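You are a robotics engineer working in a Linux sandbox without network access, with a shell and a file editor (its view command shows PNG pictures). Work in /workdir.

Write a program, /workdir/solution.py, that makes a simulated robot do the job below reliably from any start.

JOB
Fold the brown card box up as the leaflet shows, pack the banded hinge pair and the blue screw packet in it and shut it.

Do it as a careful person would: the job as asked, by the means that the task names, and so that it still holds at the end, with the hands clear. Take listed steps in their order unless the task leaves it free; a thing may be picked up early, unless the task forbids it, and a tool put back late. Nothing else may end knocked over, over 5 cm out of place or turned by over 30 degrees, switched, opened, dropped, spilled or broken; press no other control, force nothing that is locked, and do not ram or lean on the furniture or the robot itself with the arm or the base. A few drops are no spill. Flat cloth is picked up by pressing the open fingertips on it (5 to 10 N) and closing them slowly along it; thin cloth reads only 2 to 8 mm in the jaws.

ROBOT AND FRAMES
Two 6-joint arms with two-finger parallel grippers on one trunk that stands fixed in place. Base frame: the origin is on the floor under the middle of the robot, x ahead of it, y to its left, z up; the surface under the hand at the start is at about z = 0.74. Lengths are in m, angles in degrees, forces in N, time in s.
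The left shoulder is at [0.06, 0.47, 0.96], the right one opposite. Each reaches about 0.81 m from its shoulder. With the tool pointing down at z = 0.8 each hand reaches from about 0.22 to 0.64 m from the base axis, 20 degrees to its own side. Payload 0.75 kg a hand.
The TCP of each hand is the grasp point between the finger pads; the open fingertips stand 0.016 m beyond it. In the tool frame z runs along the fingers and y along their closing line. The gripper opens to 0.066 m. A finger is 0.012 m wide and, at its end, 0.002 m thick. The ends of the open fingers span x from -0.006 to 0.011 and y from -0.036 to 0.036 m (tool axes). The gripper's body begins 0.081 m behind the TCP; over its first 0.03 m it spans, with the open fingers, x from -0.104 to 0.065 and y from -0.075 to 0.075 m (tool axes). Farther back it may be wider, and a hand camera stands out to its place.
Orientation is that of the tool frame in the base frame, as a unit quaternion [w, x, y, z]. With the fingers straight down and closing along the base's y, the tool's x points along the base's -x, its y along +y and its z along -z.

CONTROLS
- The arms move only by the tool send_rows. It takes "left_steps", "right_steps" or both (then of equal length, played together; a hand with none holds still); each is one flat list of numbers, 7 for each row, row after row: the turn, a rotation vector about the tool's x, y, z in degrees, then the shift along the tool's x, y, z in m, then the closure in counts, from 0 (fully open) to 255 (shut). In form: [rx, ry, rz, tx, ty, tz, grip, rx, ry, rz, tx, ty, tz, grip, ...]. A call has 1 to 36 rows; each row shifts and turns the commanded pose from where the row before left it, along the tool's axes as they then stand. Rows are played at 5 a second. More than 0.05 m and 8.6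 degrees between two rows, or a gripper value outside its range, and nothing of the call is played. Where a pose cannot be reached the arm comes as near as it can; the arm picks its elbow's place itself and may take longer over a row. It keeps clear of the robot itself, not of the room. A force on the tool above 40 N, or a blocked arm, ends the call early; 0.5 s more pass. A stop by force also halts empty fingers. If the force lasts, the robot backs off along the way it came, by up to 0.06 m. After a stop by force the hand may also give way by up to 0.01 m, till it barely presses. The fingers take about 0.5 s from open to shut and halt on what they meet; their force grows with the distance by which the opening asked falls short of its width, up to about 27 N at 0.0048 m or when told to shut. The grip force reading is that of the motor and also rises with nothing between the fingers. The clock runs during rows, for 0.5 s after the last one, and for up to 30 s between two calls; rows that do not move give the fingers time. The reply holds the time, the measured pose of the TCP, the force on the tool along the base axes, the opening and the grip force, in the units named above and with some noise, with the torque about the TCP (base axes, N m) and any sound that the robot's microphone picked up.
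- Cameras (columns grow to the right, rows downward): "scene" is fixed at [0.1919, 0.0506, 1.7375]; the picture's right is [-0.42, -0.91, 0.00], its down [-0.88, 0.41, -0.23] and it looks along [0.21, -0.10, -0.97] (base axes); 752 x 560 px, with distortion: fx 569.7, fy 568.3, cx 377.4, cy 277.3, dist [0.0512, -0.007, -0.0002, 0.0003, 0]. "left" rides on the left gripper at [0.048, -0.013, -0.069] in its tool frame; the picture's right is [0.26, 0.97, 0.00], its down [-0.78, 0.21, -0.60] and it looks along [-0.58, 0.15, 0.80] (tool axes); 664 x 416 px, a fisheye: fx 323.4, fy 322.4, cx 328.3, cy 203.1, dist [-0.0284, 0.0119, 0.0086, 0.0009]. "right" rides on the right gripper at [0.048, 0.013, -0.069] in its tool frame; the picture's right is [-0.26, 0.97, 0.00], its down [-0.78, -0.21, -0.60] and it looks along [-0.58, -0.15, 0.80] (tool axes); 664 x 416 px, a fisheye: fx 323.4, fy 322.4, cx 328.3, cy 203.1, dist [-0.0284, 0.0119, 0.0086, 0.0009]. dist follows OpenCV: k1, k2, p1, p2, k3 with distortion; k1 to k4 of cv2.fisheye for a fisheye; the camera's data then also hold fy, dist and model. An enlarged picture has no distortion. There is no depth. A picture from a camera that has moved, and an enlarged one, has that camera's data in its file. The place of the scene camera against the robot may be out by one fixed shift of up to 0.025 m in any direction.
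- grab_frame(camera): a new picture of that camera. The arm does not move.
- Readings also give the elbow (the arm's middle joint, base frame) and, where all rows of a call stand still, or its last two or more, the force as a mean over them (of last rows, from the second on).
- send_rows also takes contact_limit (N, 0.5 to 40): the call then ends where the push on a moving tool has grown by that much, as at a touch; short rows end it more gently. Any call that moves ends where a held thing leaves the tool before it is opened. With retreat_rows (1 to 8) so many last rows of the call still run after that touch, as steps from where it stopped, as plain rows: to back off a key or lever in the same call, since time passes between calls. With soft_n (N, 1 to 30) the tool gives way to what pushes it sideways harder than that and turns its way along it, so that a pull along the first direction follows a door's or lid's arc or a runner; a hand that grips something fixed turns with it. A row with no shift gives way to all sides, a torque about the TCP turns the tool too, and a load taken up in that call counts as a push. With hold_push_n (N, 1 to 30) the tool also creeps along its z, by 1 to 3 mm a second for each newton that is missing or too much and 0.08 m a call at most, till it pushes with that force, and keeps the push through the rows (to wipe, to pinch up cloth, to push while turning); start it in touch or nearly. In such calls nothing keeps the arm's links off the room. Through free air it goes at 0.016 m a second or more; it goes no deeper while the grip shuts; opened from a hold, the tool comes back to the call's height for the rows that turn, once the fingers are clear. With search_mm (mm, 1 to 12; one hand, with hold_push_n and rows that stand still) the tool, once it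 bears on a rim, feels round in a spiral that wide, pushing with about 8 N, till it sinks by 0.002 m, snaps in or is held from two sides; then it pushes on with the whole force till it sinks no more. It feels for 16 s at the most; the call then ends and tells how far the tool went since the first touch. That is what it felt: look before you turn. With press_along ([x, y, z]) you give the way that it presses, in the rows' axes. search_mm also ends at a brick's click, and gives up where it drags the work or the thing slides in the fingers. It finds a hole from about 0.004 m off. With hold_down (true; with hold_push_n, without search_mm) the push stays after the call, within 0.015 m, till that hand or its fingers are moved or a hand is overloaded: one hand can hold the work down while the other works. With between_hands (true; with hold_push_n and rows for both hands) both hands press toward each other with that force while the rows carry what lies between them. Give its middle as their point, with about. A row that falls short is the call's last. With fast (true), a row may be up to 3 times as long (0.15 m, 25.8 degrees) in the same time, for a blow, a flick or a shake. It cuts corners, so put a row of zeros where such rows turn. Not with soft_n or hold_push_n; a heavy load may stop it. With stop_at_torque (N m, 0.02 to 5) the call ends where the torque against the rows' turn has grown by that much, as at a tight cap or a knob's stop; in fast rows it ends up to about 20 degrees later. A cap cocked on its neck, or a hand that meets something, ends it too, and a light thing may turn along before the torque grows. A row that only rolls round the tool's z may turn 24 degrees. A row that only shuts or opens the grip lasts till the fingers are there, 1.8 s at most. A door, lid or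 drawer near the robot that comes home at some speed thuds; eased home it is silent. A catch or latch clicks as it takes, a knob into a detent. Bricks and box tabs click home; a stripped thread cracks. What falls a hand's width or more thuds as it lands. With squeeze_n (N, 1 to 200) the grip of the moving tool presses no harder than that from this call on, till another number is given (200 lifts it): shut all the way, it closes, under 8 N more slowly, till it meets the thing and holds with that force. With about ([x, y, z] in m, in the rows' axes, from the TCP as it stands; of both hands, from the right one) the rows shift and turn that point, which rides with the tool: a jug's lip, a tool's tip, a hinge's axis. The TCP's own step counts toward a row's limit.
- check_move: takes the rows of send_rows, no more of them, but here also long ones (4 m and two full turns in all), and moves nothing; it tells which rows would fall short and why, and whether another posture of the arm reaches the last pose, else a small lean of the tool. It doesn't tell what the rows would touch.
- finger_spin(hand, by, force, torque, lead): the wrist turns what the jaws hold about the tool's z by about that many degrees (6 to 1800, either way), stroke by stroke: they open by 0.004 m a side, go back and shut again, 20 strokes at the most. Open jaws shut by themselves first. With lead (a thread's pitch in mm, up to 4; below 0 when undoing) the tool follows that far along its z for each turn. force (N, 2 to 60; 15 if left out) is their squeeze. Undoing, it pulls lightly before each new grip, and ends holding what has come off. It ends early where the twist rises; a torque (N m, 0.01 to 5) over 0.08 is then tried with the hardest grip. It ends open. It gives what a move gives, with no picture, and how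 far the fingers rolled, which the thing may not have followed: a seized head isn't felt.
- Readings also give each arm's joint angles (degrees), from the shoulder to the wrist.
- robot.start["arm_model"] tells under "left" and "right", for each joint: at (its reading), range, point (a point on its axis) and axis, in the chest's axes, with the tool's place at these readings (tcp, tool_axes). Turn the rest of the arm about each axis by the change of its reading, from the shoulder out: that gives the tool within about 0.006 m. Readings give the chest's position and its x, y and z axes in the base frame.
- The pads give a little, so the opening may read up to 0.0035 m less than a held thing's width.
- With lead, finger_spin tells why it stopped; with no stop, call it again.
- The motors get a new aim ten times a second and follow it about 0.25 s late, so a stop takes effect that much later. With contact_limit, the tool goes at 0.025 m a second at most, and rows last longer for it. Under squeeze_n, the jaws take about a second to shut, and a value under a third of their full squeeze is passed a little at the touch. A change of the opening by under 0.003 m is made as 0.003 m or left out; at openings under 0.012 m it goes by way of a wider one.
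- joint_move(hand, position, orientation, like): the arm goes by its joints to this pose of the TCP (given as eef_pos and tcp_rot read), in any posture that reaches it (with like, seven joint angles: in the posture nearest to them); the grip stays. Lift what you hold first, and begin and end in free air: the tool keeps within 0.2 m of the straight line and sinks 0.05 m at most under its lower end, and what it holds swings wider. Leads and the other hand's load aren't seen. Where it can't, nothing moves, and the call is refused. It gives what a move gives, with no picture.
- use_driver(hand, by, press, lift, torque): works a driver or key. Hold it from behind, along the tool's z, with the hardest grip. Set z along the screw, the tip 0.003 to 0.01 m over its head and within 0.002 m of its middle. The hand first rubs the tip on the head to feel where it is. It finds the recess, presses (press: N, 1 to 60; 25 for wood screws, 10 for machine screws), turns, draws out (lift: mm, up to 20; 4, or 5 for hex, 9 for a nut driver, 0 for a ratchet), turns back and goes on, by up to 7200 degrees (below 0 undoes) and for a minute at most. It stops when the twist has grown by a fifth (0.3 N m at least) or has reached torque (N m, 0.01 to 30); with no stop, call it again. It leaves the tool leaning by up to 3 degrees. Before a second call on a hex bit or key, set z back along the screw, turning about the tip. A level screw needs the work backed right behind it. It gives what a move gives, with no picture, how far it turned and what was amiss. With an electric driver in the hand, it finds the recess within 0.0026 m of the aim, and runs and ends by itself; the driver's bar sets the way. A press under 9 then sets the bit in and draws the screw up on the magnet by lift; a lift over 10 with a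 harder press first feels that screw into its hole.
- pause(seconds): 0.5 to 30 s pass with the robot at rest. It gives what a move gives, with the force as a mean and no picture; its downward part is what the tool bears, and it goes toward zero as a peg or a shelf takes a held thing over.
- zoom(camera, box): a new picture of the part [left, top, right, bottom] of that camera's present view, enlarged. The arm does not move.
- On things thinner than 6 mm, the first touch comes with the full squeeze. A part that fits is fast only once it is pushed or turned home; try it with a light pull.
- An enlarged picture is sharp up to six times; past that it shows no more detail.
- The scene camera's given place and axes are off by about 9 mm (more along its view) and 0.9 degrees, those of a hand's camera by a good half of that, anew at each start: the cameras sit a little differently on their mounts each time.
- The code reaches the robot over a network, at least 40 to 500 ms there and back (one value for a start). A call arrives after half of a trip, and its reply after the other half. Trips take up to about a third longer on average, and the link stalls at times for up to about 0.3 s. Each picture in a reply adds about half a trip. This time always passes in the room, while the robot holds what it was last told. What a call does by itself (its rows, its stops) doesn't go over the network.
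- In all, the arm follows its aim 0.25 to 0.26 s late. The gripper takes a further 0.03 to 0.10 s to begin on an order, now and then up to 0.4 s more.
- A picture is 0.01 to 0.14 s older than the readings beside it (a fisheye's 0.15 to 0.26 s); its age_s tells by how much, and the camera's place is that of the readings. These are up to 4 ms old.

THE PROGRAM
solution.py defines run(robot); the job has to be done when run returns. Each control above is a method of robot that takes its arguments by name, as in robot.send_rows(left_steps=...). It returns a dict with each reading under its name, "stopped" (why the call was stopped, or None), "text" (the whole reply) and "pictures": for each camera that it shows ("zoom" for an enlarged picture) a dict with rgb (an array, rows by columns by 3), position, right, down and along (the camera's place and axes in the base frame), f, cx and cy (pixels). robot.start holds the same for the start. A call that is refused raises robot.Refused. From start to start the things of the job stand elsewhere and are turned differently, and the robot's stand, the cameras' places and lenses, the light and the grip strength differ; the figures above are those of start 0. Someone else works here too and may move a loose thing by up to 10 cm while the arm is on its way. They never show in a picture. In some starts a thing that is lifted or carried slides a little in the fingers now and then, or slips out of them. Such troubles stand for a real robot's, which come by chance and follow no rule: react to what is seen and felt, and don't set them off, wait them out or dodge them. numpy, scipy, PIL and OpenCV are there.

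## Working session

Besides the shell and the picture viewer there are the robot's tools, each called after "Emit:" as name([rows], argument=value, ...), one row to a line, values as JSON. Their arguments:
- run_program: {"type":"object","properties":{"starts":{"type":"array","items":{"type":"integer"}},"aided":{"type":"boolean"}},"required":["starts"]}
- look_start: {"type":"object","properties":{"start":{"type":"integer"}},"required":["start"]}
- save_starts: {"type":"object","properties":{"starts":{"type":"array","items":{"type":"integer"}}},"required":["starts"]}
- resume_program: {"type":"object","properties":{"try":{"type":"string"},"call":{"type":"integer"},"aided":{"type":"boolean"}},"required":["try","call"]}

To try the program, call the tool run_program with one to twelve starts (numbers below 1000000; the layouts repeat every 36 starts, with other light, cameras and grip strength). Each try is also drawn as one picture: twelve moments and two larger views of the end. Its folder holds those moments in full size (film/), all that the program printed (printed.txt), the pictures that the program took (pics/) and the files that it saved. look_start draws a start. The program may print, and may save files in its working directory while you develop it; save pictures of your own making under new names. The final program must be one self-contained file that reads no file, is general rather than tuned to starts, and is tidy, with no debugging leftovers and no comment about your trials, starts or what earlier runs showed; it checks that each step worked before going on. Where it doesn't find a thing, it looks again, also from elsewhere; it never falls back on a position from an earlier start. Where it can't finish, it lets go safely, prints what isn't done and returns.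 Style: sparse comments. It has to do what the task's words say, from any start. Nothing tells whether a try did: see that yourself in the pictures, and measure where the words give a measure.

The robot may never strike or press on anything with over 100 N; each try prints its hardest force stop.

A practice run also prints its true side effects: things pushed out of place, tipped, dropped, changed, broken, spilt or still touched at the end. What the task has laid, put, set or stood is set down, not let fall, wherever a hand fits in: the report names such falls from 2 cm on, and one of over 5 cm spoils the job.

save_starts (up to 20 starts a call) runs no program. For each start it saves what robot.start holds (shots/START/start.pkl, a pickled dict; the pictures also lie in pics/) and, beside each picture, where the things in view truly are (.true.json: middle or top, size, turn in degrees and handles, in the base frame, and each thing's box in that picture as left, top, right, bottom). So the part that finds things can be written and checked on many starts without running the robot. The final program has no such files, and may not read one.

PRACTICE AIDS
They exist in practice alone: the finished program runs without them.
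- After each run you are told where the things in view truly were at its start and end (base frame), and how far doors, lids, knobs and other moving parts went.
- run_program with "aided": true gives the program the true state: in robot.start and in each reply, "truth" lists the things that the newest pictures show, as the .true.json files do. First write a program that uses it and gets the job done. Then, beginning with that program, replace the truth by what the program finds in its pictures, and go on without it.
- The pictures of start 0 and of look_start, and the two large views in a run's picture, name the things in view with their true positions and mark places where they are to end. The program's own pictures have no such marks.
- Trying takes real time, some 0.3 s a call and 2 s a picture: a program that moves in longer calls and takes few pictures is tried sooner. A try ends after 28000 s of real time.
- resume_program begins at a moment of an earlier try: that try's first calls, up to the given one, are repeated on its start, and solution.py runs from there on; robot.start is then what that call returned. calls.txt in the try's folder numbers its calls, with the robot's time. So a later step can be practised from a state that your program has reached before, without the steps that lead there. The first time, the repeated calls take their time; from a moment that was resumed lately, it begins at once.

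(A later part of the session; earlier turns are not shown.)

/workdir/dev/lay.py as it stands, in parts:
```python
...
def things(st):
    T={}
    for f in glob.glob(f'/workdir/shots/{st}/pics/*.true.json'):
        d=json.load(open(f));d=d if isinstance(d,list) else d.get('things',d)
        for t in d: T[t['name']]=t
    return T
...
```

```bash
cd /workdir; cat src/e_fold.py
```

```text
# ---------------------------------------------------------------- folding

# Panels that one hand lifts off the table: their width, and how far behind the crease the inner finger stands to press them over.
WIDTH = {'side': 50, 'wing': 42, 'flap': 41.2, 'wall': 46.7}
FRONT = ('front wall', 'wall top', 'inner wall')
# The front wall, its top and the inner wall, as they are rolled over.
ROLL = ((88, 10, 38), (88, 12, 55), (88, 12, 68), (88, 12, 82), (88, 12, 100), (88, 14, 120), (89, 25, 125), (89, 45, 115),
        (90, 70, 100), (90, 90, 90))


class Folder(Looker):
    """The single moves of folding. Ways are given in the box's frame."""

    def at(self, *way, **more):
        return self.box.way(*way, **more)

    def come(self, hand, way, over, short=7):
        idle = self.arms[other(hand)].way.tip[2] > TABLE + 200
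        self.swing(**{hand: shifted(way, over)}, **{other(hand): PARKED[other(hand)]} if idle else {})
        self.move(hand, shifted(way, over * short / norm(over)), speed=13)
        self.settle(hand)

    def leave(self, hand, by=Z * 90):
        way = relaxed(self.arms[hand].way)
        self.move(hand, way, shifted(way, by), speed=15, rows=2)

    def back_out(self):
        """Lets go, and draws each hand that is at work back along its fingers."""
        for hand, arm in self.arms.items():
            way = relaxed(arm.way)._replace(gap=min(self.gap(hand) + 12, OPEN))
            if way.tip[2] < TABLE + 200:
                for goal in (way, shifted(way, -45 * way.R[:, 2]), shifted(way, -45 * way.R[:, 2] + 50 * Z)):
                    try:
                        self.move(hand, goal, speed=10, rows=4)
                    except Upset:
                        pass

    def hold(self, hand, spot, R, gap=OPEN, force=20):
        way = self.at((*spot, CARD + 6 * abs(R[2, 0])), R, gap)
        self.come(hand, way, Z * 90)
        self.move(hand, way, way._replace(force=-force * Z), speed=3, rows=3)

    def tow(self, hand, goal):
        """Slides the box under the hand that presses or grips it."""
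        way, Q = self.arms[hand].way, rz(goal.yaw - self.box.yaw)
        way = way._replace(tip=goal.origin + Q @ (way.tip - self.box.origin), R=Q @ way.R)
        self.move(hand, way, speed=8, spin=3)
        self.move(hand, shifted(way, -np.clip(self.miss(hand), -12, 12) * (1.5, 1.5, 0)), speed=4)
        self.box = goal

    def slide(self, x, y):
        self.hold('left', (0, 10), tool(-90, 0), force=10)
        self.tow('left', self.box._replace(x=x, y=y, yaw=0))
        self.leave('left')

    def straddle(self, name):
        """Ways of a hand astride a crease: the inner fingertip stands on the card behind it, and the hand leans about that tip."""
        crease, out = vec(*PANELS[name].crease, 0), vec(*PANELS[name].out, 0)
        upright = tool(-90 if out[0] else 0, 0)

        def way(lean, gap, back, z=CARD, push=18):
            Q = turn(np.cross(out, Z) * lean)
            return self.at(crease - out * back + Z * z + Q @ out * gap / 2, Q @ upright, gap, -push * Z)
        return way, WIDTH[name.split()[-1]]

    def lift_edge(self, name):
        """With both fingertips down, one on the table, the jaws close on the flat panel's edge and roll it up."""
        (astride, width), back = self.straddle(name), 4
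        wide, out = width + back + 6, rz(self.box.yaw) @ vec(*PANELS[name].out, 0)

        def level(lean, gap=wide, push=24, pull=0):
            way = astride(lean, gap, back, max(CARD, -gap * sin(lean)) + 0.8, push)
            return way._replace(force=way.force - pull * out)

        lean = -4
        self.come('left', level(lean, push=0), Z * 75)
        self.move('left', level(lean, push=0), level(lean), speed=3, rows=3)
        for step in range(12):
            on_outer = np.cross(Z, out) @ self.reading['left_moment'] > 0.1
            if on_outer and step:
                break
            lean += -2 if on_outer else 0.6
            self.move('left', level(lean))
        self.move('left', level(lean, wide - 6, pull=4)._replace(gap=wide - 15), rows=5, squeeze_n=9)
        gap = self.gap('left')
        self.move('left', level(8, gap + 1, pull=5)._replace(gap=gap - 9), level(42, gap - 1, pull=5)._replace(gap=width - 10), spin=4)
        self.let_go(astride, 42, back)

    def let_go(self, astride, lean, back):
        gap = self.gap('left')
        self.move('left', astride(lean, gap, back, push=9), rows=2)
        self.move('left', astride(lean - 5, OPEN, back, push=9), rows=int((OPEN - gap) / 4) + 1)
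        self.move('left', astride(lean - 5, OPEN, back, push=0), astride(lean - 8, OPEN, back - 2, 9, 0),
                  astride(0, OPEN, back - 2, 11, 0), rows=2)
        self.leave('left')

    def close_in(self, name, back):
        """Sets the outer pad against the raised panel's edge and the inner finger down behind the crease."""
        (astride, width), angle = self.straddle(name), self.box.angle(name)
        span = width * cos(angle)
        gap = min(span + 1.5 * sin(angle) + back, OPEN)
        first = astride(0, OPEN, OPEN - span - 9, 9, 0)
        self.come('left', first, Z * 80)
        self.move('left', first, astride(0, gap, back + 4, 7, 0), speed=4, rows=2)
        self.move('left', astride(0, gap, back + 4, push=0), astride(0, gap, back + 4), rows=2)
        return lambda lean, gap, behind, *rest, **more: astride(lean, gap, behind + 4, *rest, **more)

    def stroke(self, name):
        """Takes a slightly raised panel by its edge and rolls it farther."""
        width, angle = self.straddle(name)[1], self.box.angle(name)
        back = min(OPEN - width * cos(angle) - 3, 26)
        astride, ways = self.close_in(name, back), []
        for lean in np.linspace(0, 42, 7):
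            rise = np.clip((width * sin(angle) - 1.5 * cos(angle) - 1.5 + back * sin(lean) + 1.5 * cos(lean)) / width, 0, 1)
            gap = width * np.sqrt(1 - rise ** 2) + 1.5 * rise + back * cos(lean) - 1.5 * sin(lean)
            if rise >= 0.93 and ways:
                break
            ways.append(astride(lean, gap - 1, back)._replace(gap=gap - 5))
        if rise > 0.85:
            lean = np.clip(lean, 32, 40)
            ways += [astride(lean, back * cos(lean) + gap, back) for gap in (14, 8, 2)]
        self.move('left', ways[0], *ways, spin=4, speed=3, rows=2, squeeze_n=9)
        self.let_go(astride, lean, back)

    def press_over(self, name, back, top, seconds):
        """Folds a half raised panel far past upright and holds it there, so that it springs back to upright."""
        radius, angle = 0.56 * self.straddle(name)[1], min(self.box.angle(name), 100)
        astride = self.close_in(name, back)

        def arc(a, push=18):
            u, z = radius * cos(a) + 1.5 * sin(a) + back, radius * sin(a) - 1.5 * cos(a) - 1.5
            return astride(atan(z, u), min(np.hypot(u, z), OPEN), back, push=push)

        self.move('left', *map(arc, np.linspace(angle + 8, top, 10)), spin=4, rows=2, squeeze_n=20)
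        self.wait(seconds)
        self.move('left', *[arc(a, 11) for a in np.linspace(top, 65, 12)], astride(10, OPEN, back, push=0),
                  astride(10, OPEN, back - 4, 8, 0), astride(0, OPEN, back - 14, 12, 0), astride(0, OPEN, back - 14, 100, 0), speed=14)

    def fold_ear(self, name):
        """The nearly shut fingers fork the ear and swing it in."""
        (x, y), end = PANELS[name].crease, PANELS[name].out[1]

        def fork(angle, gap):
            out = vec(-np.sign(x) * sin(angle), end * cos(angle), 0)
            azimuth = atan(out[1], out[0])
            return self.at(vec(x, y, 30) + 42 * out, tool(azimuth, 20) if x < 0 else tool(azimuth + 180, 0), gap)

        start = np.clip(self.box.angle(name), 0, 90)
        self.come('left', fork(start - 5, 36), Z * 60, 0)
        self.move('left', fork(start - 3, 5), rows=4)
        self.move('left', *[fork(a, 5) for a in np.linspace(start + 10, 158, 12)], spin=7)
        self.wait(12)
        self.move('left', *[fork(a, 5) for a in np.linspace(146, 96, 5)], spin=7)
        self.move('left', fork(92, 20), rows=3)
        self.leave('left', Z * 60)
        self.box = self.box.folded({name: 90})

    def scoop_front(self):
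        """One finger slides under the lifted inner wall and raises the whole front."""
        Q = rx(50)

        def under(radius, angle):
            return self.at(vec(0, -71.6 - radius * cos(angle), 1.5 + radius * sin(angle)) + Q @ Y * OPEN / 2, Q @ tool(0, 0), OPEN)

        self.come('right', under(116, 6), vec(0, -2, 56), 0)
        self.move('right', under(108, 1.8), under(80, 2.5), speed=4)
        self.move('right', under(77, 11), under(75, 22), under(74, 35), speed=5)
        self.move('right', under(73, 50), under(72, 65), under(71, 80), under(70, 96), speed=8)
        self.wait(8)
        self.move('right', under(74, 80), under(78, 55), under(85, 40), under(120, 35), under(140, 50), speed=12)

    def rolling(self, wall, top, inner, push=0):
        """The upper finger lies on the inner wall and the lower one behind the front wall."""
        t = wall + top + inner
        y = -71.6 - 50.1 * cos(wall) - 6.6 * cos(wall + top) - 30 * cos(t) - 2.5 * sin(t)
        z = 1.5 + 50.1 * sin(wall) + 6.6 * sin(wall + top) + 30 * sin(t) - 2.5 * cos(t)
        lean = np.clip((270 - t) * 0.75, 12, 45)
        gap = min(max((y + 73.1 + 25 * cos(wall)) / cos(lean), 30 if t < 180 else 8), OPEN)
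        force = 0, push * max(sin(t), 0), push * min(cos(t), -0.4 * (t > 180))
        return self.at(vec(-20, y, z) - rx(lean) @ Y * gap / 2, rx(lean) @ tool(0, 0), gap, force)

    def roll_front(self):
        """Stands the front wall up, rolls the inner wall over it and pinches the two together."""
        wall, top, inner = map(self.box.angle, FRONT)
        self.come('right', self.rolling(wall - 14, top, inner), vec(0, -15, 50), 0)
        self.move('right', *[self.rolling(wall + (86 - wall) * t, top + 4 * t, inner + 4 * t, 3 * t) for t in np.linspace(0, 1, 6)], speed=7)
        ways = [self.rolling(*angles, 8) for angles in ROLL if sum(angles[1:]) > min(top + inner + 8, 160)]
        self.move('right', *ways, speed=4, spin=3, squeeze_n=27)
        self.move('right', ways[-1]._replace(gap=0), rows=6)

    def rock_front(self):
        """Rocks the pinch about the wall's top till the inner wall's tabs click into the floor."""
        way, top, axis = self.arms['right'].way, self.box.point((-20, -70, 50)), rz(self.box.yaw) @ X
        self.heard = ''
        for angle in (8, 16, 8) * (self.gap('right') > 11) + tuple(range(-3, -34, -3)):
            Q = turn(axis * angle)
            self.move('right', Way(top + Q @ (way.tip - top), Q @ way.R, 0, -3 * Z), spin=1.5, squeeze_n=20)
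            if 'click' in self.heard:
                break
        way = relaxed(self.arms['right'].way)
        self.move('right', *[way._replace(gap=gap) for gap in (13, 18, 24, 34)], rows=2)
        self.leave('right', Z * 60)
        return 'click' in self.heard

    def lift_lid(self):
        """Takes the lid by its flap and bends the back wall up."""
        flap = self.box.angle('flap')

        def grip(wall, lid, bend, gap, out=16):
            slope = wall + lid
            tip = vec(35, 71.6 + 50 * cos(wall) + 132.9 * cos(slope) + out * cos(slope + bend),
                      1.5 + 50 * sin(wall) + 132.9 * sin(slope) + out * sin(slope + bend))
            return self.at(tip, rx(slope + bend - 90) @ tool(0, 0), gap)

        first = self.box.angle('back wall'), self.box.angle('lid'), flap
        self.come('left', grip(*first, 36), grip(*first, 36, 95).tip - grip(*first, 36).tip, 0)
        self.move('left', grip(*first, 0), rows=6, squeeze_n=12)
        self.move('left', *[grip(wall, min(wall / 4, 6), flap - wall / 3.5, 0) for wall in np.linspace(first[0], 77, 9)], speed=12, spin=4)
        self.wait(5)
        self.move('left', *[grip(wall, wall / 14, flap - wall / 5, 0) for wall in (65, 55, 42)], speed=12, spin=4)
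        self.move('left', grip(40, 2, flap - 8, 24), rows=4)
        self.move('left', grip(38, 2, flap - 8, 24, 70), speed=12)
        self.box = self.box.folded({'back wall': 36, 'lid': 3, 'flap': flap - 8})

    def behind_lid(self, wall, lid, push=0, forward=0):
        """The upper finger lies on the lid's outside and the lower one behind the back wall."""
        slope = wall + lid
        r = np.interp(slope, (40, 90, 150), (64, 50, 54))
        y, z = 71.6 + 50 * cos(wall) + r * cos(slope) + 2.5 * sin(slope), 1.5 + 50 * sin(wall) + r * sin(slope) - 2.5 * cos(slope)
        lean = np.interp(slope, (40, 90, 125, 155, 180), (72, 52, 48, 36, 24))
        gap = np.clip((73.5 - y) / cos(lean), 6, OPEN)
        return self.at(vec(0, y, z) + rx(-lean) @ Y * gap / 2, rx(-lean) @ tool(0, 0), gap, (0, -push * sin(slope) - forward, push * cos(slope)))

    def lid_over(self):
        """The left hand brings the lid over, while the right one keeps the box from sliding."""
        wall, lid = self.box.angle('back wall'), self.box.angle('lid')
        self.come('right', self.at((0, -84, 40), tool(90, 44), 50), vec(0, -6, 90), 0)
        self.box = self.box._replace(y=max(self.box.y + 5, 92), yaw=0)
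        self.move('right', self.at((0, -77, 38), tool(90, 44), 50), speed=3)
        way = self.behind_lid(wall - 3, lid - 8)
        self.swing(left=shifted(way, vec(0, 125, 75)))
        self.move('left', shifted(way, vec(0, 100, 35)), way, speed=12)
        self.move('left', *[self.behind_lid(wall + (90 - wall) * t, lid + 8 * t, 2) for t in np.linspace(0, 1, 6)], speed=7, spin=3)
        self.move('left', *[self.behind_lid(91, a, 5, 2) for a in (20, 30, 38, 45, 50, 56) if a > min(lid + 8, 50)], speed=4, spin=3, squeeze_n=12)
        self.move('right', shifted(self.arms['right'].way, vec(0, -40, 25)), speed=8)
        self.move('left', self.behind_lid(91, 63, 5, 2), speed=3)

    def tuck(self):
        """The right fingertips bend the flap in behind the front wall, and the left hand shuts the lid on it."""
        def on_flap(slope, bend, push=0, down=27):
            a = bend - slope
            tip = vec(0, 71.6 - 132.9 * cos(slope) - down * cos(a) - 4.5 * sin(a), 51.6 + 132.9 * sin(slope) - down * sin(a) + 4.5 * cos(a))
            return self.at(tip, tool(90, 50), 50, (0, push, 0))

        flap = self.box.angle('flap')
        way = on_flap(30, flap - 15)
        self.move('right', shifted(way, vec(0, -35, 5)), way, speed=8)
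        self.settle('right')
        self.move('right', on_flap(30, flap, 1), on_flap(30, flap + 15, 3), on_flap(26, 85, 5), on_flap(25, 97, 6), on_flap(24, 107, 6), speed=3)
        self.play({'right': self.arms['right'].line([on_flap(19, 106, 6, 26), on_flap(15, 104, 6, 25)], rows=5),
                   'left': self.arms['left'].line([self.behind_lid(91, 74, 5, 4)], rows=10)})
        self.move('left', self.behind_lid(91, 78, 7, 2), speed=3)
        self.move('right', shifted(relaxed(self.arms['right'].way), vec(0, -25, 6)), speed=6)
        self.move('left', self.behind_lid(91, 90, 9), speed=3, spin=2)
        self.wait(20)
        self.leave('left', vec(0, 25, 50))
        self.leave('right', vec(0, -15, 50))
        self.box = self.box.folded({'back wall': 90, 'lid': 90, 'flap': 90})
```

```bash
cd /workdir; cat dev/drive.py dev/chk.py dev/off.py dev/aid2.py dev/tape.py dev/lay.py dev/build.py; cat solution.py; ls; ls tries 2>/dev/null | tail -8
```

```text
"""Dev only: runs the job with a log of every move, and of the tracker's error against the truth."""
import sys,os,pickle,traceback;sys.path.insert(0,'/workdir/dev')
from aid2 import *
from tape import Count
import prog
LOG=None
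def log(*a): print(*a,file=LOG,flush=True)
class Dev(Job):
    cheat=True;said={};seen='';T=None
    def note(s,r):
        super().note(r);s.seen+=r['text']+'\n';s.true(r)
    def true(s,r):
        b=true_box(r)
        if b: s.T=b._replace(angles={**(s.T.angles if s.T else {}),**b.angles})
    def play(s,paths,**k):
        try: super().play(paths,**k)
        except Upset as e: s.seen+='UPSET '+str(e)[:60]+'\n';raise
        finally:
            f=sys._getframe(1)
            while f.f_code.co_name in('move','swing','stand','park','come','leave','survey'): f=f.f_back
            s.say(f'{f.f_code.co_name}/{sys._getframe(1).f_code.co_name[:2]}',*paths)
    def say(s,tag,*hs):
        r=s.reading
        odd=[l.replace('the held thing left the tool; the commanded pose is now the measured one','SLIP').replace('stopped in row','row')[:130] for l in s.seen.split('\n') if l.strip() and not l.startswith(('left_','right_','chest','t:','truth','left joints','right joints','stops so','hardest press'))];s.seen=''
        ch={n:v for n,v in (s.T.angles if s.T else {}).items() if abs(v-s.said.get(n,0))>2};s.said={**s.said,**ch}
        log(s.robot.n,tag,*[f"|{h[0]} e{s.miss(h).round().astype(int).tolist()} F{np.round(r[h+'_wrist_force']).astype(int).tolist()} w{s.gap(h):.0f}/{r[h+'_gripper_force']:.0f}".replace(', ',',') for h in hs],
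            *[f'{short(n)}{v:.0f}' for n,v in ch.items()],*([f'@{s.T.x:.0f},{s.T.y:.0f},{s.T.yaw:.1f}'] if s.T else []),*['!'+x for x in odd])
    def view(s,*a,**k):
        v=super().view(*a,**k);s.true(s.robot.last);return v
    def look(s,*names,**k):
        before=s.box;super().look(*names,**k);T=s.T
        if T is None: log('LOOK',np.array(s.box[:3]),*[f'{short(n)}{s.box.angle(n):.0f}' for n in names]);return
        e=np.array(s.box[:3])-T[:3];e[2]=wrap(e[2]);d={n:s.box.angle(n)-T.angle(n) for n in PANELS}
        bad=np.abs(e).max()>4 or any(abs(d[n])>8 for n in names)
        log('LOOK',s.robot.n,'t%.0f'%s.reading['t'],e,*[f'{short(n)}{T.angle(n):.0f}{d[n]:+.0f}' for n in PANELS if n in names or abs(d[n])>12],'BAD'*int(bad),'agree %.2f'%agreement(s.views,s.box)[0])
        s.looks.append((s.robot.n,tuple(before),names,tuple(T)));pickle.dump(s.looks,open('looks.pkl','wb'))
        if s.cheat: s.box=T if bad else s.box.folded({n:T.angle(n) for n in d if abs(d[n])>12})
STAGES=['get_ready','clear_way','raise_sides','fold_ears','fold_front','crease_lid','raise_lid','pack','shut']
def drive(robot,cls=Dev,last=None,skip=()):
    global LOG;LOG=open('log.txt','w');c=Count(robot);j=cls(c);j.looks=[];j.true(c.start);on=c.stage is None
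    if not on:
        stage,run=c.stage.split('@');d=pickle.load(open(f'/workdir/runs/{run}/state_{stage}.pkl','rb'));j.__dict__.update(d);j.box=Box(*j.box)
        for a in j.arms.values(): a.way=Way(*a.way)
    try:
        for name in STAGES:
            on=on or name==stage
            if not on or name in skip or not hasattr(j,name): continue
            log('##',name,c.n,'t%.0f'%j.reading['t'])
            if j.box: pickle.dump({**{k:v for k,v in j.__dict__.items() if k not in('robot','views','reading','looks','heard')},'box':tuple(j.box)},open(f'state_{name}.pkl','wb'))
            getattr(j,name)()
            if name=='get_ready': log('CAL',np.round(j.fits,2).tolist(),np.array(j.box[:3])-j.T[:3] if j.T else '','\n',j.x[3:16],'\n',j.x[16:29],'\n',j.x[29:])
            if name==last: break
        print('DONE',name,'t%.0f'%j.reading['t'])
    except Failed as e: print('FAILED',name,e);log('FAILED',name,e)
    except Exception: print(traceback.format_exc()[-900:])
"""Dry run: reach, joint limits, and clearance between the arms and to the table."""
import sys;sys.path.insert(0,'/workdir/dev')
from aid2 import *
import hand, itertools, pickle
from scipy.spatial import cKDTree
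def cloud(P):
    out=[P]
    for i,j in itertools.combinations(range(len(P)),2):
        n=int(norm(P[i]-P[j])/8)+1;out.append(P[i]+(P[j]-P[i])*np.linspace(0,1,n+1)[:,None])
    A=np.vstack(out);return A[np.unique((A/6).round(),axis=0,return_index=True)[1]]
CL={}
def body(arm,way):
    g=int(round(way.gap/6)*6)
    if g not in CL: CL[g]={n:cloud(P*1000)-TIP for n,P in hand.parts(g/1000).items()}
    B={n:(way.tip+P@way.R.T,0) for n,P in CL[g].items()};pts=arm.chain(arm.q)[3];B['arm']=(np.linspace(pts[3],pts[2],20),45);return B
class Fake:
    n=0;stage=None
    def __init__(s): s.start=pickle.load(open('/workdir/shots/25/start.pkl','rb'))
    def __getattr__(s,n): return lambda **k: s.start
class Dry(Job):
    worst={};rows=0
    def play(s,paths,**k):
        n=max(len(p) for p in paths.values());s.rows+=n+4
        for i in range(n):
            for h,p in paths.items():
                a=s.arms[h];q0=a.q;a.row(p[min(i,len(p)-1)]);w=a.way
                s.low(h[0]+' limit',min((a.q-LOWEST).min(),(HIGHEST-a.q).min()),'q%d'%(1+np.minimum(a.q-LOWEST,HIGHEST-a.q).argmin()));s.low(h[0]+' jump',-np.abs(a.q-q0).max())
                s.low(h[0]+' reach',606-norm(a.chain(a.q)[3][3]-a.shoulder));s.low(h[0]+' q5',abs(a.q[4]))
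                B=body(a,w);s.low(h[0]+' table',*min((P[:,2].min()-r-TABLE,n) for n,(P,r) in B.items() if n[0]!='f'))
                s.low(h[0]+' body',min((P[P[:,2]<860,0].min(initial=999)-r for P,r in B.values()))-172)
                if h=='right':
                    rod=np.array([(x,-168,z) for x in range(337,490,10) for z in(770,800,830,868)]);T=cKDTree(rod);s.low('r rod',*min((T.query(P,distance_upper_bound=90)[0].min()-r,n) for n,(P,r) in B.items()))
            if i%2==0 and norm(s.arms['left'].way.tip-s.arms['right'].way.tip)<400:
                A,B=(body(a,a.way) for a in s.arms.values())
                T={m:(cKDTree(P),r) for m,(P,r) in B.items()};s.low('hands',*min((t.query(P,distance_upper_bound=40+r+r2)[0].min()-r-r2,n+'/'+m) for n,(P,r2) in A.items() for m,(t,r) in T.items()))
        f=sys._getframe(1)
        while f.f_code.co_name in('move','swing','stand','park','come','leave','survey'): f=f.f_back
        lim={'limit':5,'jump':-14,'reach':10,'q5':8,'table':12,'body':12,'hands':25,'rod':20}
        bad=[f'{k} {v:.0f}{n}' for k,(v,n) in s.worst.items() if v<lim[k.split()[-1]]]
        if bad: print(f.f_code.co_name,f.f_lineno,bad)
        s.worst.clear()
    def low(s,k,v,n=''):
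        if v<s.worst.get(k,(1e9,))[0]: s.worst[k]=(v,n)
    def settle(s,h): pass
    def miss(s,h): return np.zeros(3)
    def gap(s,h): return s.arms[h].way.gap or 9
    def attempt(s,*m):
        for f in m: f()
    def rock_front(s): super().rock_front();return True
    def look(s,*names,**k):
        s.stand(**{h:s.post(h) for h in HANDS})
        for n in names:
            a=s.box.angle(n);s.box=s.box.folded({n:{'front wall':47,'inner wall':20,'back wall':max(a,36),'lid':a}.get(n,next((b for b in(20,38,64,95) if b>a+1),95))})
if __name__=='__main__':
    j=Dry(Fake());j.box=Box(420,120,17,{});j.outer_x=int(sys.argv[1]);j.park(*HANDS)
    for n in sys.argv[2:] or ['raise_sides','fold_ears','fold_front','crease_lid','raise_lid','shut']: print('##',n,j.rows//5);getattr(j,n)()
"""Dev only: rebuild views from a tape."""
import sys,pickle;sys.path.insert(0,'/workdir/dev')
from aid2 import *
from tape import load,unpack
class Play:
    Refused=RuntimeError
    def __init__(s,run):
        s.run=run;s.t=load(run);s.start=unpack(next(r for n,k,r in s.t if r['pictures']))
    def grab_frame(s,**k): return unpack(s.t[s.i][2])
    zoom=grab_frame
def view_at(j,i):
    rb=j.robot;rb.i=i;j.reading=next(r for n,k,r in rb.t[i::-1] if 'left_eef_pos' in r);n,k,r=rb.t[i]
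    return j.view(k['camera'],np.zeros((1,3))+(400,0,740) if n=='zoom' else None)
def opened(run,cls=Job):
    import glob
    j=cls(Play(run));d=pickle.load(open(sorted(glob.glob(f'/workdir/runs/{run}/state_*.pkl'))[0],'rb'));j.__dict__.update(d);j.box=Box(*j.box);return j
def looks(j):
    for n,before,names,T in pickle.load(open(f'/workdir/runs/{j.robot.run}/looks.pkl','rb')):
        i=n
        while j.robot.t[i][0] in('zoom','grab_frame'): i-=1
        yield n,Box(*before),names,Box(*T),lambda i=i,n=n:[view_at(j,k) for k in range(i+1,n+1)]
def calibration_views(run,cls=Job):
    j=cls(Play(run));I=[i for i,x in enumerate(j.robot.t) if x[0] in('zoom','grab_frame')];view_at(j,I[0]);j.find_blank()
    return j,[view_at(j,i) for i in I[1:20]]
"""Dev only: truth access and printing."""
import numpy as np
from prog import *
np.set_printoptions(precision=1,suppress=True,linewidth=200)
PIV={'back wall':(0,71.6),'near side':(-86.5,0),'front wall':(0,-71.6),'far side':(86.5,0)}
def rename(n): return n.replace('brown card box ','').replace('left','near').replace('right','far').replace('lid wing','wing').replace('lid flap','flap')
def truth(r): return {rename(t['name']):t for t in r.get('truth',[])}
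def true_box(r):
    T=truth(r)
    if 'brown card box' not in T: return None
    A=[(0,0)];B=[T['brown card box']['centre'][:2]]
    for n,v in PIV.items():
        if n in T: A.append(v);B.append(T[n]['pivot'][:2])
    A=np.array(A,float);B=np.array(B)*1000;a=A-A.mean(0);b=B-B.mean(0)
    yaw=atan((a[:,0]*b[:,1]-a[:,1]*b[:,0]).sum(),(a*b).sum()) if len(A)>2 else T['brown card box']['yaw']
    return Box(*(B.mean(0)-rz(yaw)[:2,:2]@A.mean(0)),yaw,{n:t['now'] for n,t in T.items() if 'now' in t and n in PANELS})
def short(n): return ''.join(x[0] for x in n.split()) if ' ' in n else n
def overlay(view,box,scale=.6):
    im=np.clip(view.rgb,0,255).astype(np.uint8)[...,::-1].copy();im[view.known==0]//=3
    for c in cv2.findContours(view.card,cv2.RETR_LIST,cv2.CHAIN_APPROX_NONE)[0]: im[c[:,0,1],c[:,0,0]]=(255,160,0)
    if box is not None:
        o=view.outline(box)
        if o:
            for (u,v),m in zip(view.project(np.vstack(list(box.place(o).values()))),view.misses(box,o)): cv2.circle(im,(int(round(u)),int(round(v))),1,(0,255,0) if abs(m)<2 else (0,0,255),-1)
    return cv2.resize(im,(int(920*scale),int(620*scale)),interpolation=cv2.INTER_AREA)
def sheet(ims,n=3,path='/tmp/a.png'):
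    ims=list(ims)
    while len(ims)%n: ims.append(ims[0]*0)
    cv2.imwrite(path,np.vstack([np.hstack(ims[i:i+n]) for i in range(0,len(ims),n)]))
"""Dev only: records a try's replies, and on resume_program replays them so the program regains its own state."""
import pickle, os, sys, glob, builtins, numpy as np, cv2, copy
def pack(r):
    r=dict(r);r['pictures']={k:{**c,'rgb':cv2.imencode('.png',c['rgb'],[cv2.IMWRITE_PNG_COMPRESSION,1])[1]} for k,c in r.get('pictures',{}).items()};return r
def unpack(r):
    r=dict(r);r['pictures']={k:{**c,'rgb':cv2.imdecode(c['rgb'],1)} for k,c in r['pictures'].items()};return r
def load(run):
    f=open(glob.glob(f'/workdir/runs/{run}*/tape.pkl')[0],'rb');out=[]
    while 1:
        try: out.append(pickle.load(f))
        except EOFError: return out
class Tape:
    def __init__(s,robot,old=None):
        s.robot=robot;s.old=old or [];s.n=0;s.out=open('tape.pkl','wb') if robot else None;s.say=builtins.print;s.warned=False
        if robot:
            s.Refused=robot.Refused
            if robot.start['t']>0:
                run,n=open('/workdir/dev/resume.txt').read().split();s.old=load(run)[:int(n)+1]
                assert abs(s.old[-1][2]['t']-robot.start['t'])<0.6,(s.old[-1][2]['t'],robot.start['t'])
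                builtins.print=lambda *a,**k: s.say(*a,**k) if s.n>=len(s.old)-1 else None
        else: s.Refused=RuntimeError
        s.start=unpack(s.old[0][2]) if s.old else robot.start
        s.keep('start',{},s.start)
    def keep(s,name,k,r):
        if s.out: pickle.dump((name,k,pack(r)),s.out);s.out.flush()
    def __getattr__(s,name):
        def call(**k):
            if s.n+1<len(s.old):
                s.n+=1;n0,k0,r=s.old[s.n];assert n0==name,(s.n,n0,name)
                for a in k:
                    if a.endswith('steps') and not s.warned and (a not in k0 or len(k[a])!=len(k0[a]) or np.abs(np.array(k[a])-k0[a]).max()>1e-3): s.say('REPLAY DIFFERS at call',s.n);s.warned=True
                if s.out: pickle.dump((n0,k0,r),s.out)
                return unpack(r)
            if not s.robot: raise SystemExit('tape ends')
            r=getattr(s.robot,name)(**k);s.n+=1;s.keep(name,k,r);return r
        return call

class Count:
    """No replay: only records, numbering the calls on from the resumed one."""
    def __init__(s,robot):
        s.robot=robot;s.start=robot.start;s.Refused=robot.Refused;s.stage,s.n=None,0;s.out=open('tape.pkl','wb')
        if robot.start['t']>0: s.stage,n=open('/workdir/dev/resume.txt').read().split();s.n=int(n)
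        for i in range(s.n+1): pickle.dump(('start',{},pack(s.start) if i==s.n else {**s.start,'pictures':{}}),s.out)
    def __getattr__(s,name):
        def call(**k):
            r=s.last=getattr(s.robot,name)(**k);s.n+=1;pickle.dump((name,k,pack(r)),s.out);s.out.flush();return r
        return call
import sys;sys.path.insert(0,'/workdir/dev')
from boxm import *
import glob
def things(st):
    T={}
    for f in glob.glob(f'/workdir/shots/{st}/pics/*.true.json'):
        d=json.load(open(f));d=d if isinstance(d,list) else d.get('things',d)
        for t in d: T[t['name']]=t
    return T
if __name__=='__main__':
  ims=[]
  for st in range(36):
    T=things(st);S=pickle.load(open(f'/workdir/shots/{st}/start.pkl','rb'))
    im=np.full((260,380,3),255,np.uint8);f=lambda P:np.array([[ (0.65-p[1])*330,(0.85-p[0])*330] for p in P]).astype(np.int32)
    bc,bR,yaw=true_box(list(T.values()))
    for n,p in PAN.items(): cv2.polylines(im,[f([bc+bR@[x/1000,y/1000,0] for x,y in p[3]])],True,(30,90,160),1)
    for n,t in T.items():
        if n.startswith('brown') or 'size' not in t or 'centre' not in t: continue
        R=rz(t['yaw']);s=np.array(t['size'])/2;c=np.array(t['centre'])
        col={'banded hinge pair':(0,150,0),'blue screw packet':(255,0,0),'leaflet':(0,0,255)}.get(n,(120,120,120))
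        cv2.polylines(im,[f([c+R@(s*[a,b,0]) for a,b in((1,1),(1,-1),(-1,-1),(-1,1))])],True,col,1)
    r=T.get('steel rod')
    if r and r['centre'][1]>-.5: x,y,_=r['centre'];cv2.polylines(im,[f([(x-.21,-.6),(x-.21,y+.73),(.9,y+.73)])],False,(0,0,0),1)
    for h in SG: cv2.circle(im,tuple(f([S[h+'_eef_pos']])[0]),3,(255,0,255),-1)
    cv2.drawMarker(im,tuple(f([(0.38,0.0)])[0]),(0,0,0),0,8)
    cv2.putText(im,f'{st} {bc[0]:.2f} {bc[1]:.2f} {yaw:.0f}',(3,14),0,.45,(0,0,0),1);cv2.rectangle(im,(0,0),(379,259),(200,200,200));ims.append(im)
  cv2.imwrite('/tmp/a.png',np.vstack([np.hstack(ims[i:i+5]+[ims[0]*0]*(5-len(ims[i:i+5]))) for i in range(0,36,5)]))
import glob
def source(): return '\n\n'.join(open(f).read() for f in sorted(glob.glob('/workdir/src/*.py')))
if __name__=='__main__':
    import sys
    open(sys.argv[1] if len(sys.argv)>1 else '/workdir/dev/prog.py','w').write(source())
import sys;sys.path.insert(0,'/workdir/dev')
from drive import *
def run(robot): drive(robot)
dev
pics
runs
shots
solution.py
src
start0
```

```bash
cd /workdir; python dev/lay.py; python - <<'E'
import sys;sys.path.insert(0,'dev')
from lay import *
T=things(0)
for n,t in T.items():
    if not n.startswith('brown card box '): print(n,{k:v for k,v in t.items() if k not in('name',)})
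E
ls runs | tail -12; nproc
```

```text
brown card box {'centre': [0.42, 0.078, 0.741], 'size': [0.173, 0.143, 0.003], 'yaw': 34.0, 'tilt': 0, 'foot_top_z': [0.74, 0.743], 'box': [187, 22, 374, 203]}
banded hinge pair {'centre': [0.337, -0.206, 0.749], 'size': [0.123, 0.043, 0.018], 'yaw': 88.0, 'tilt': 0, 'foot_top_z': [0.74, 0.758], 'box': [14, -31, 132, 76]}
blue screw packet {'centre': [0.57, -0.271, 0.751], 'size': [0.072, 0.042, 0.022], 'yaw': -58.0, 'tilt': 0, 'foot_top_z': [0.74, 0.762]}
steel rod {'centre': [0.437, -0.368, 0.809], 'size': [0.008, 0.008, 0.118], 'yaw': -90.0, 'tilt': 0, 'foot_top_z': [0.75, 0.868], 'box': [-33, 101, -20, 113]}
brass finial {'centre': [0.374, -0.368, 0.769], 'size': [0.022, 0.022, 0.038], 'yaw': -90.0, 'tilt': 0, 'foot_top_z': [0.75, 0.788], 'box': [-25, 39, 1, 70]}
037_start12
037_start19
037_start25
037_start27
037_start31
037_start33
037_start5
037_start8
038_start0
038_start24
038_start33
038_start8
2
```

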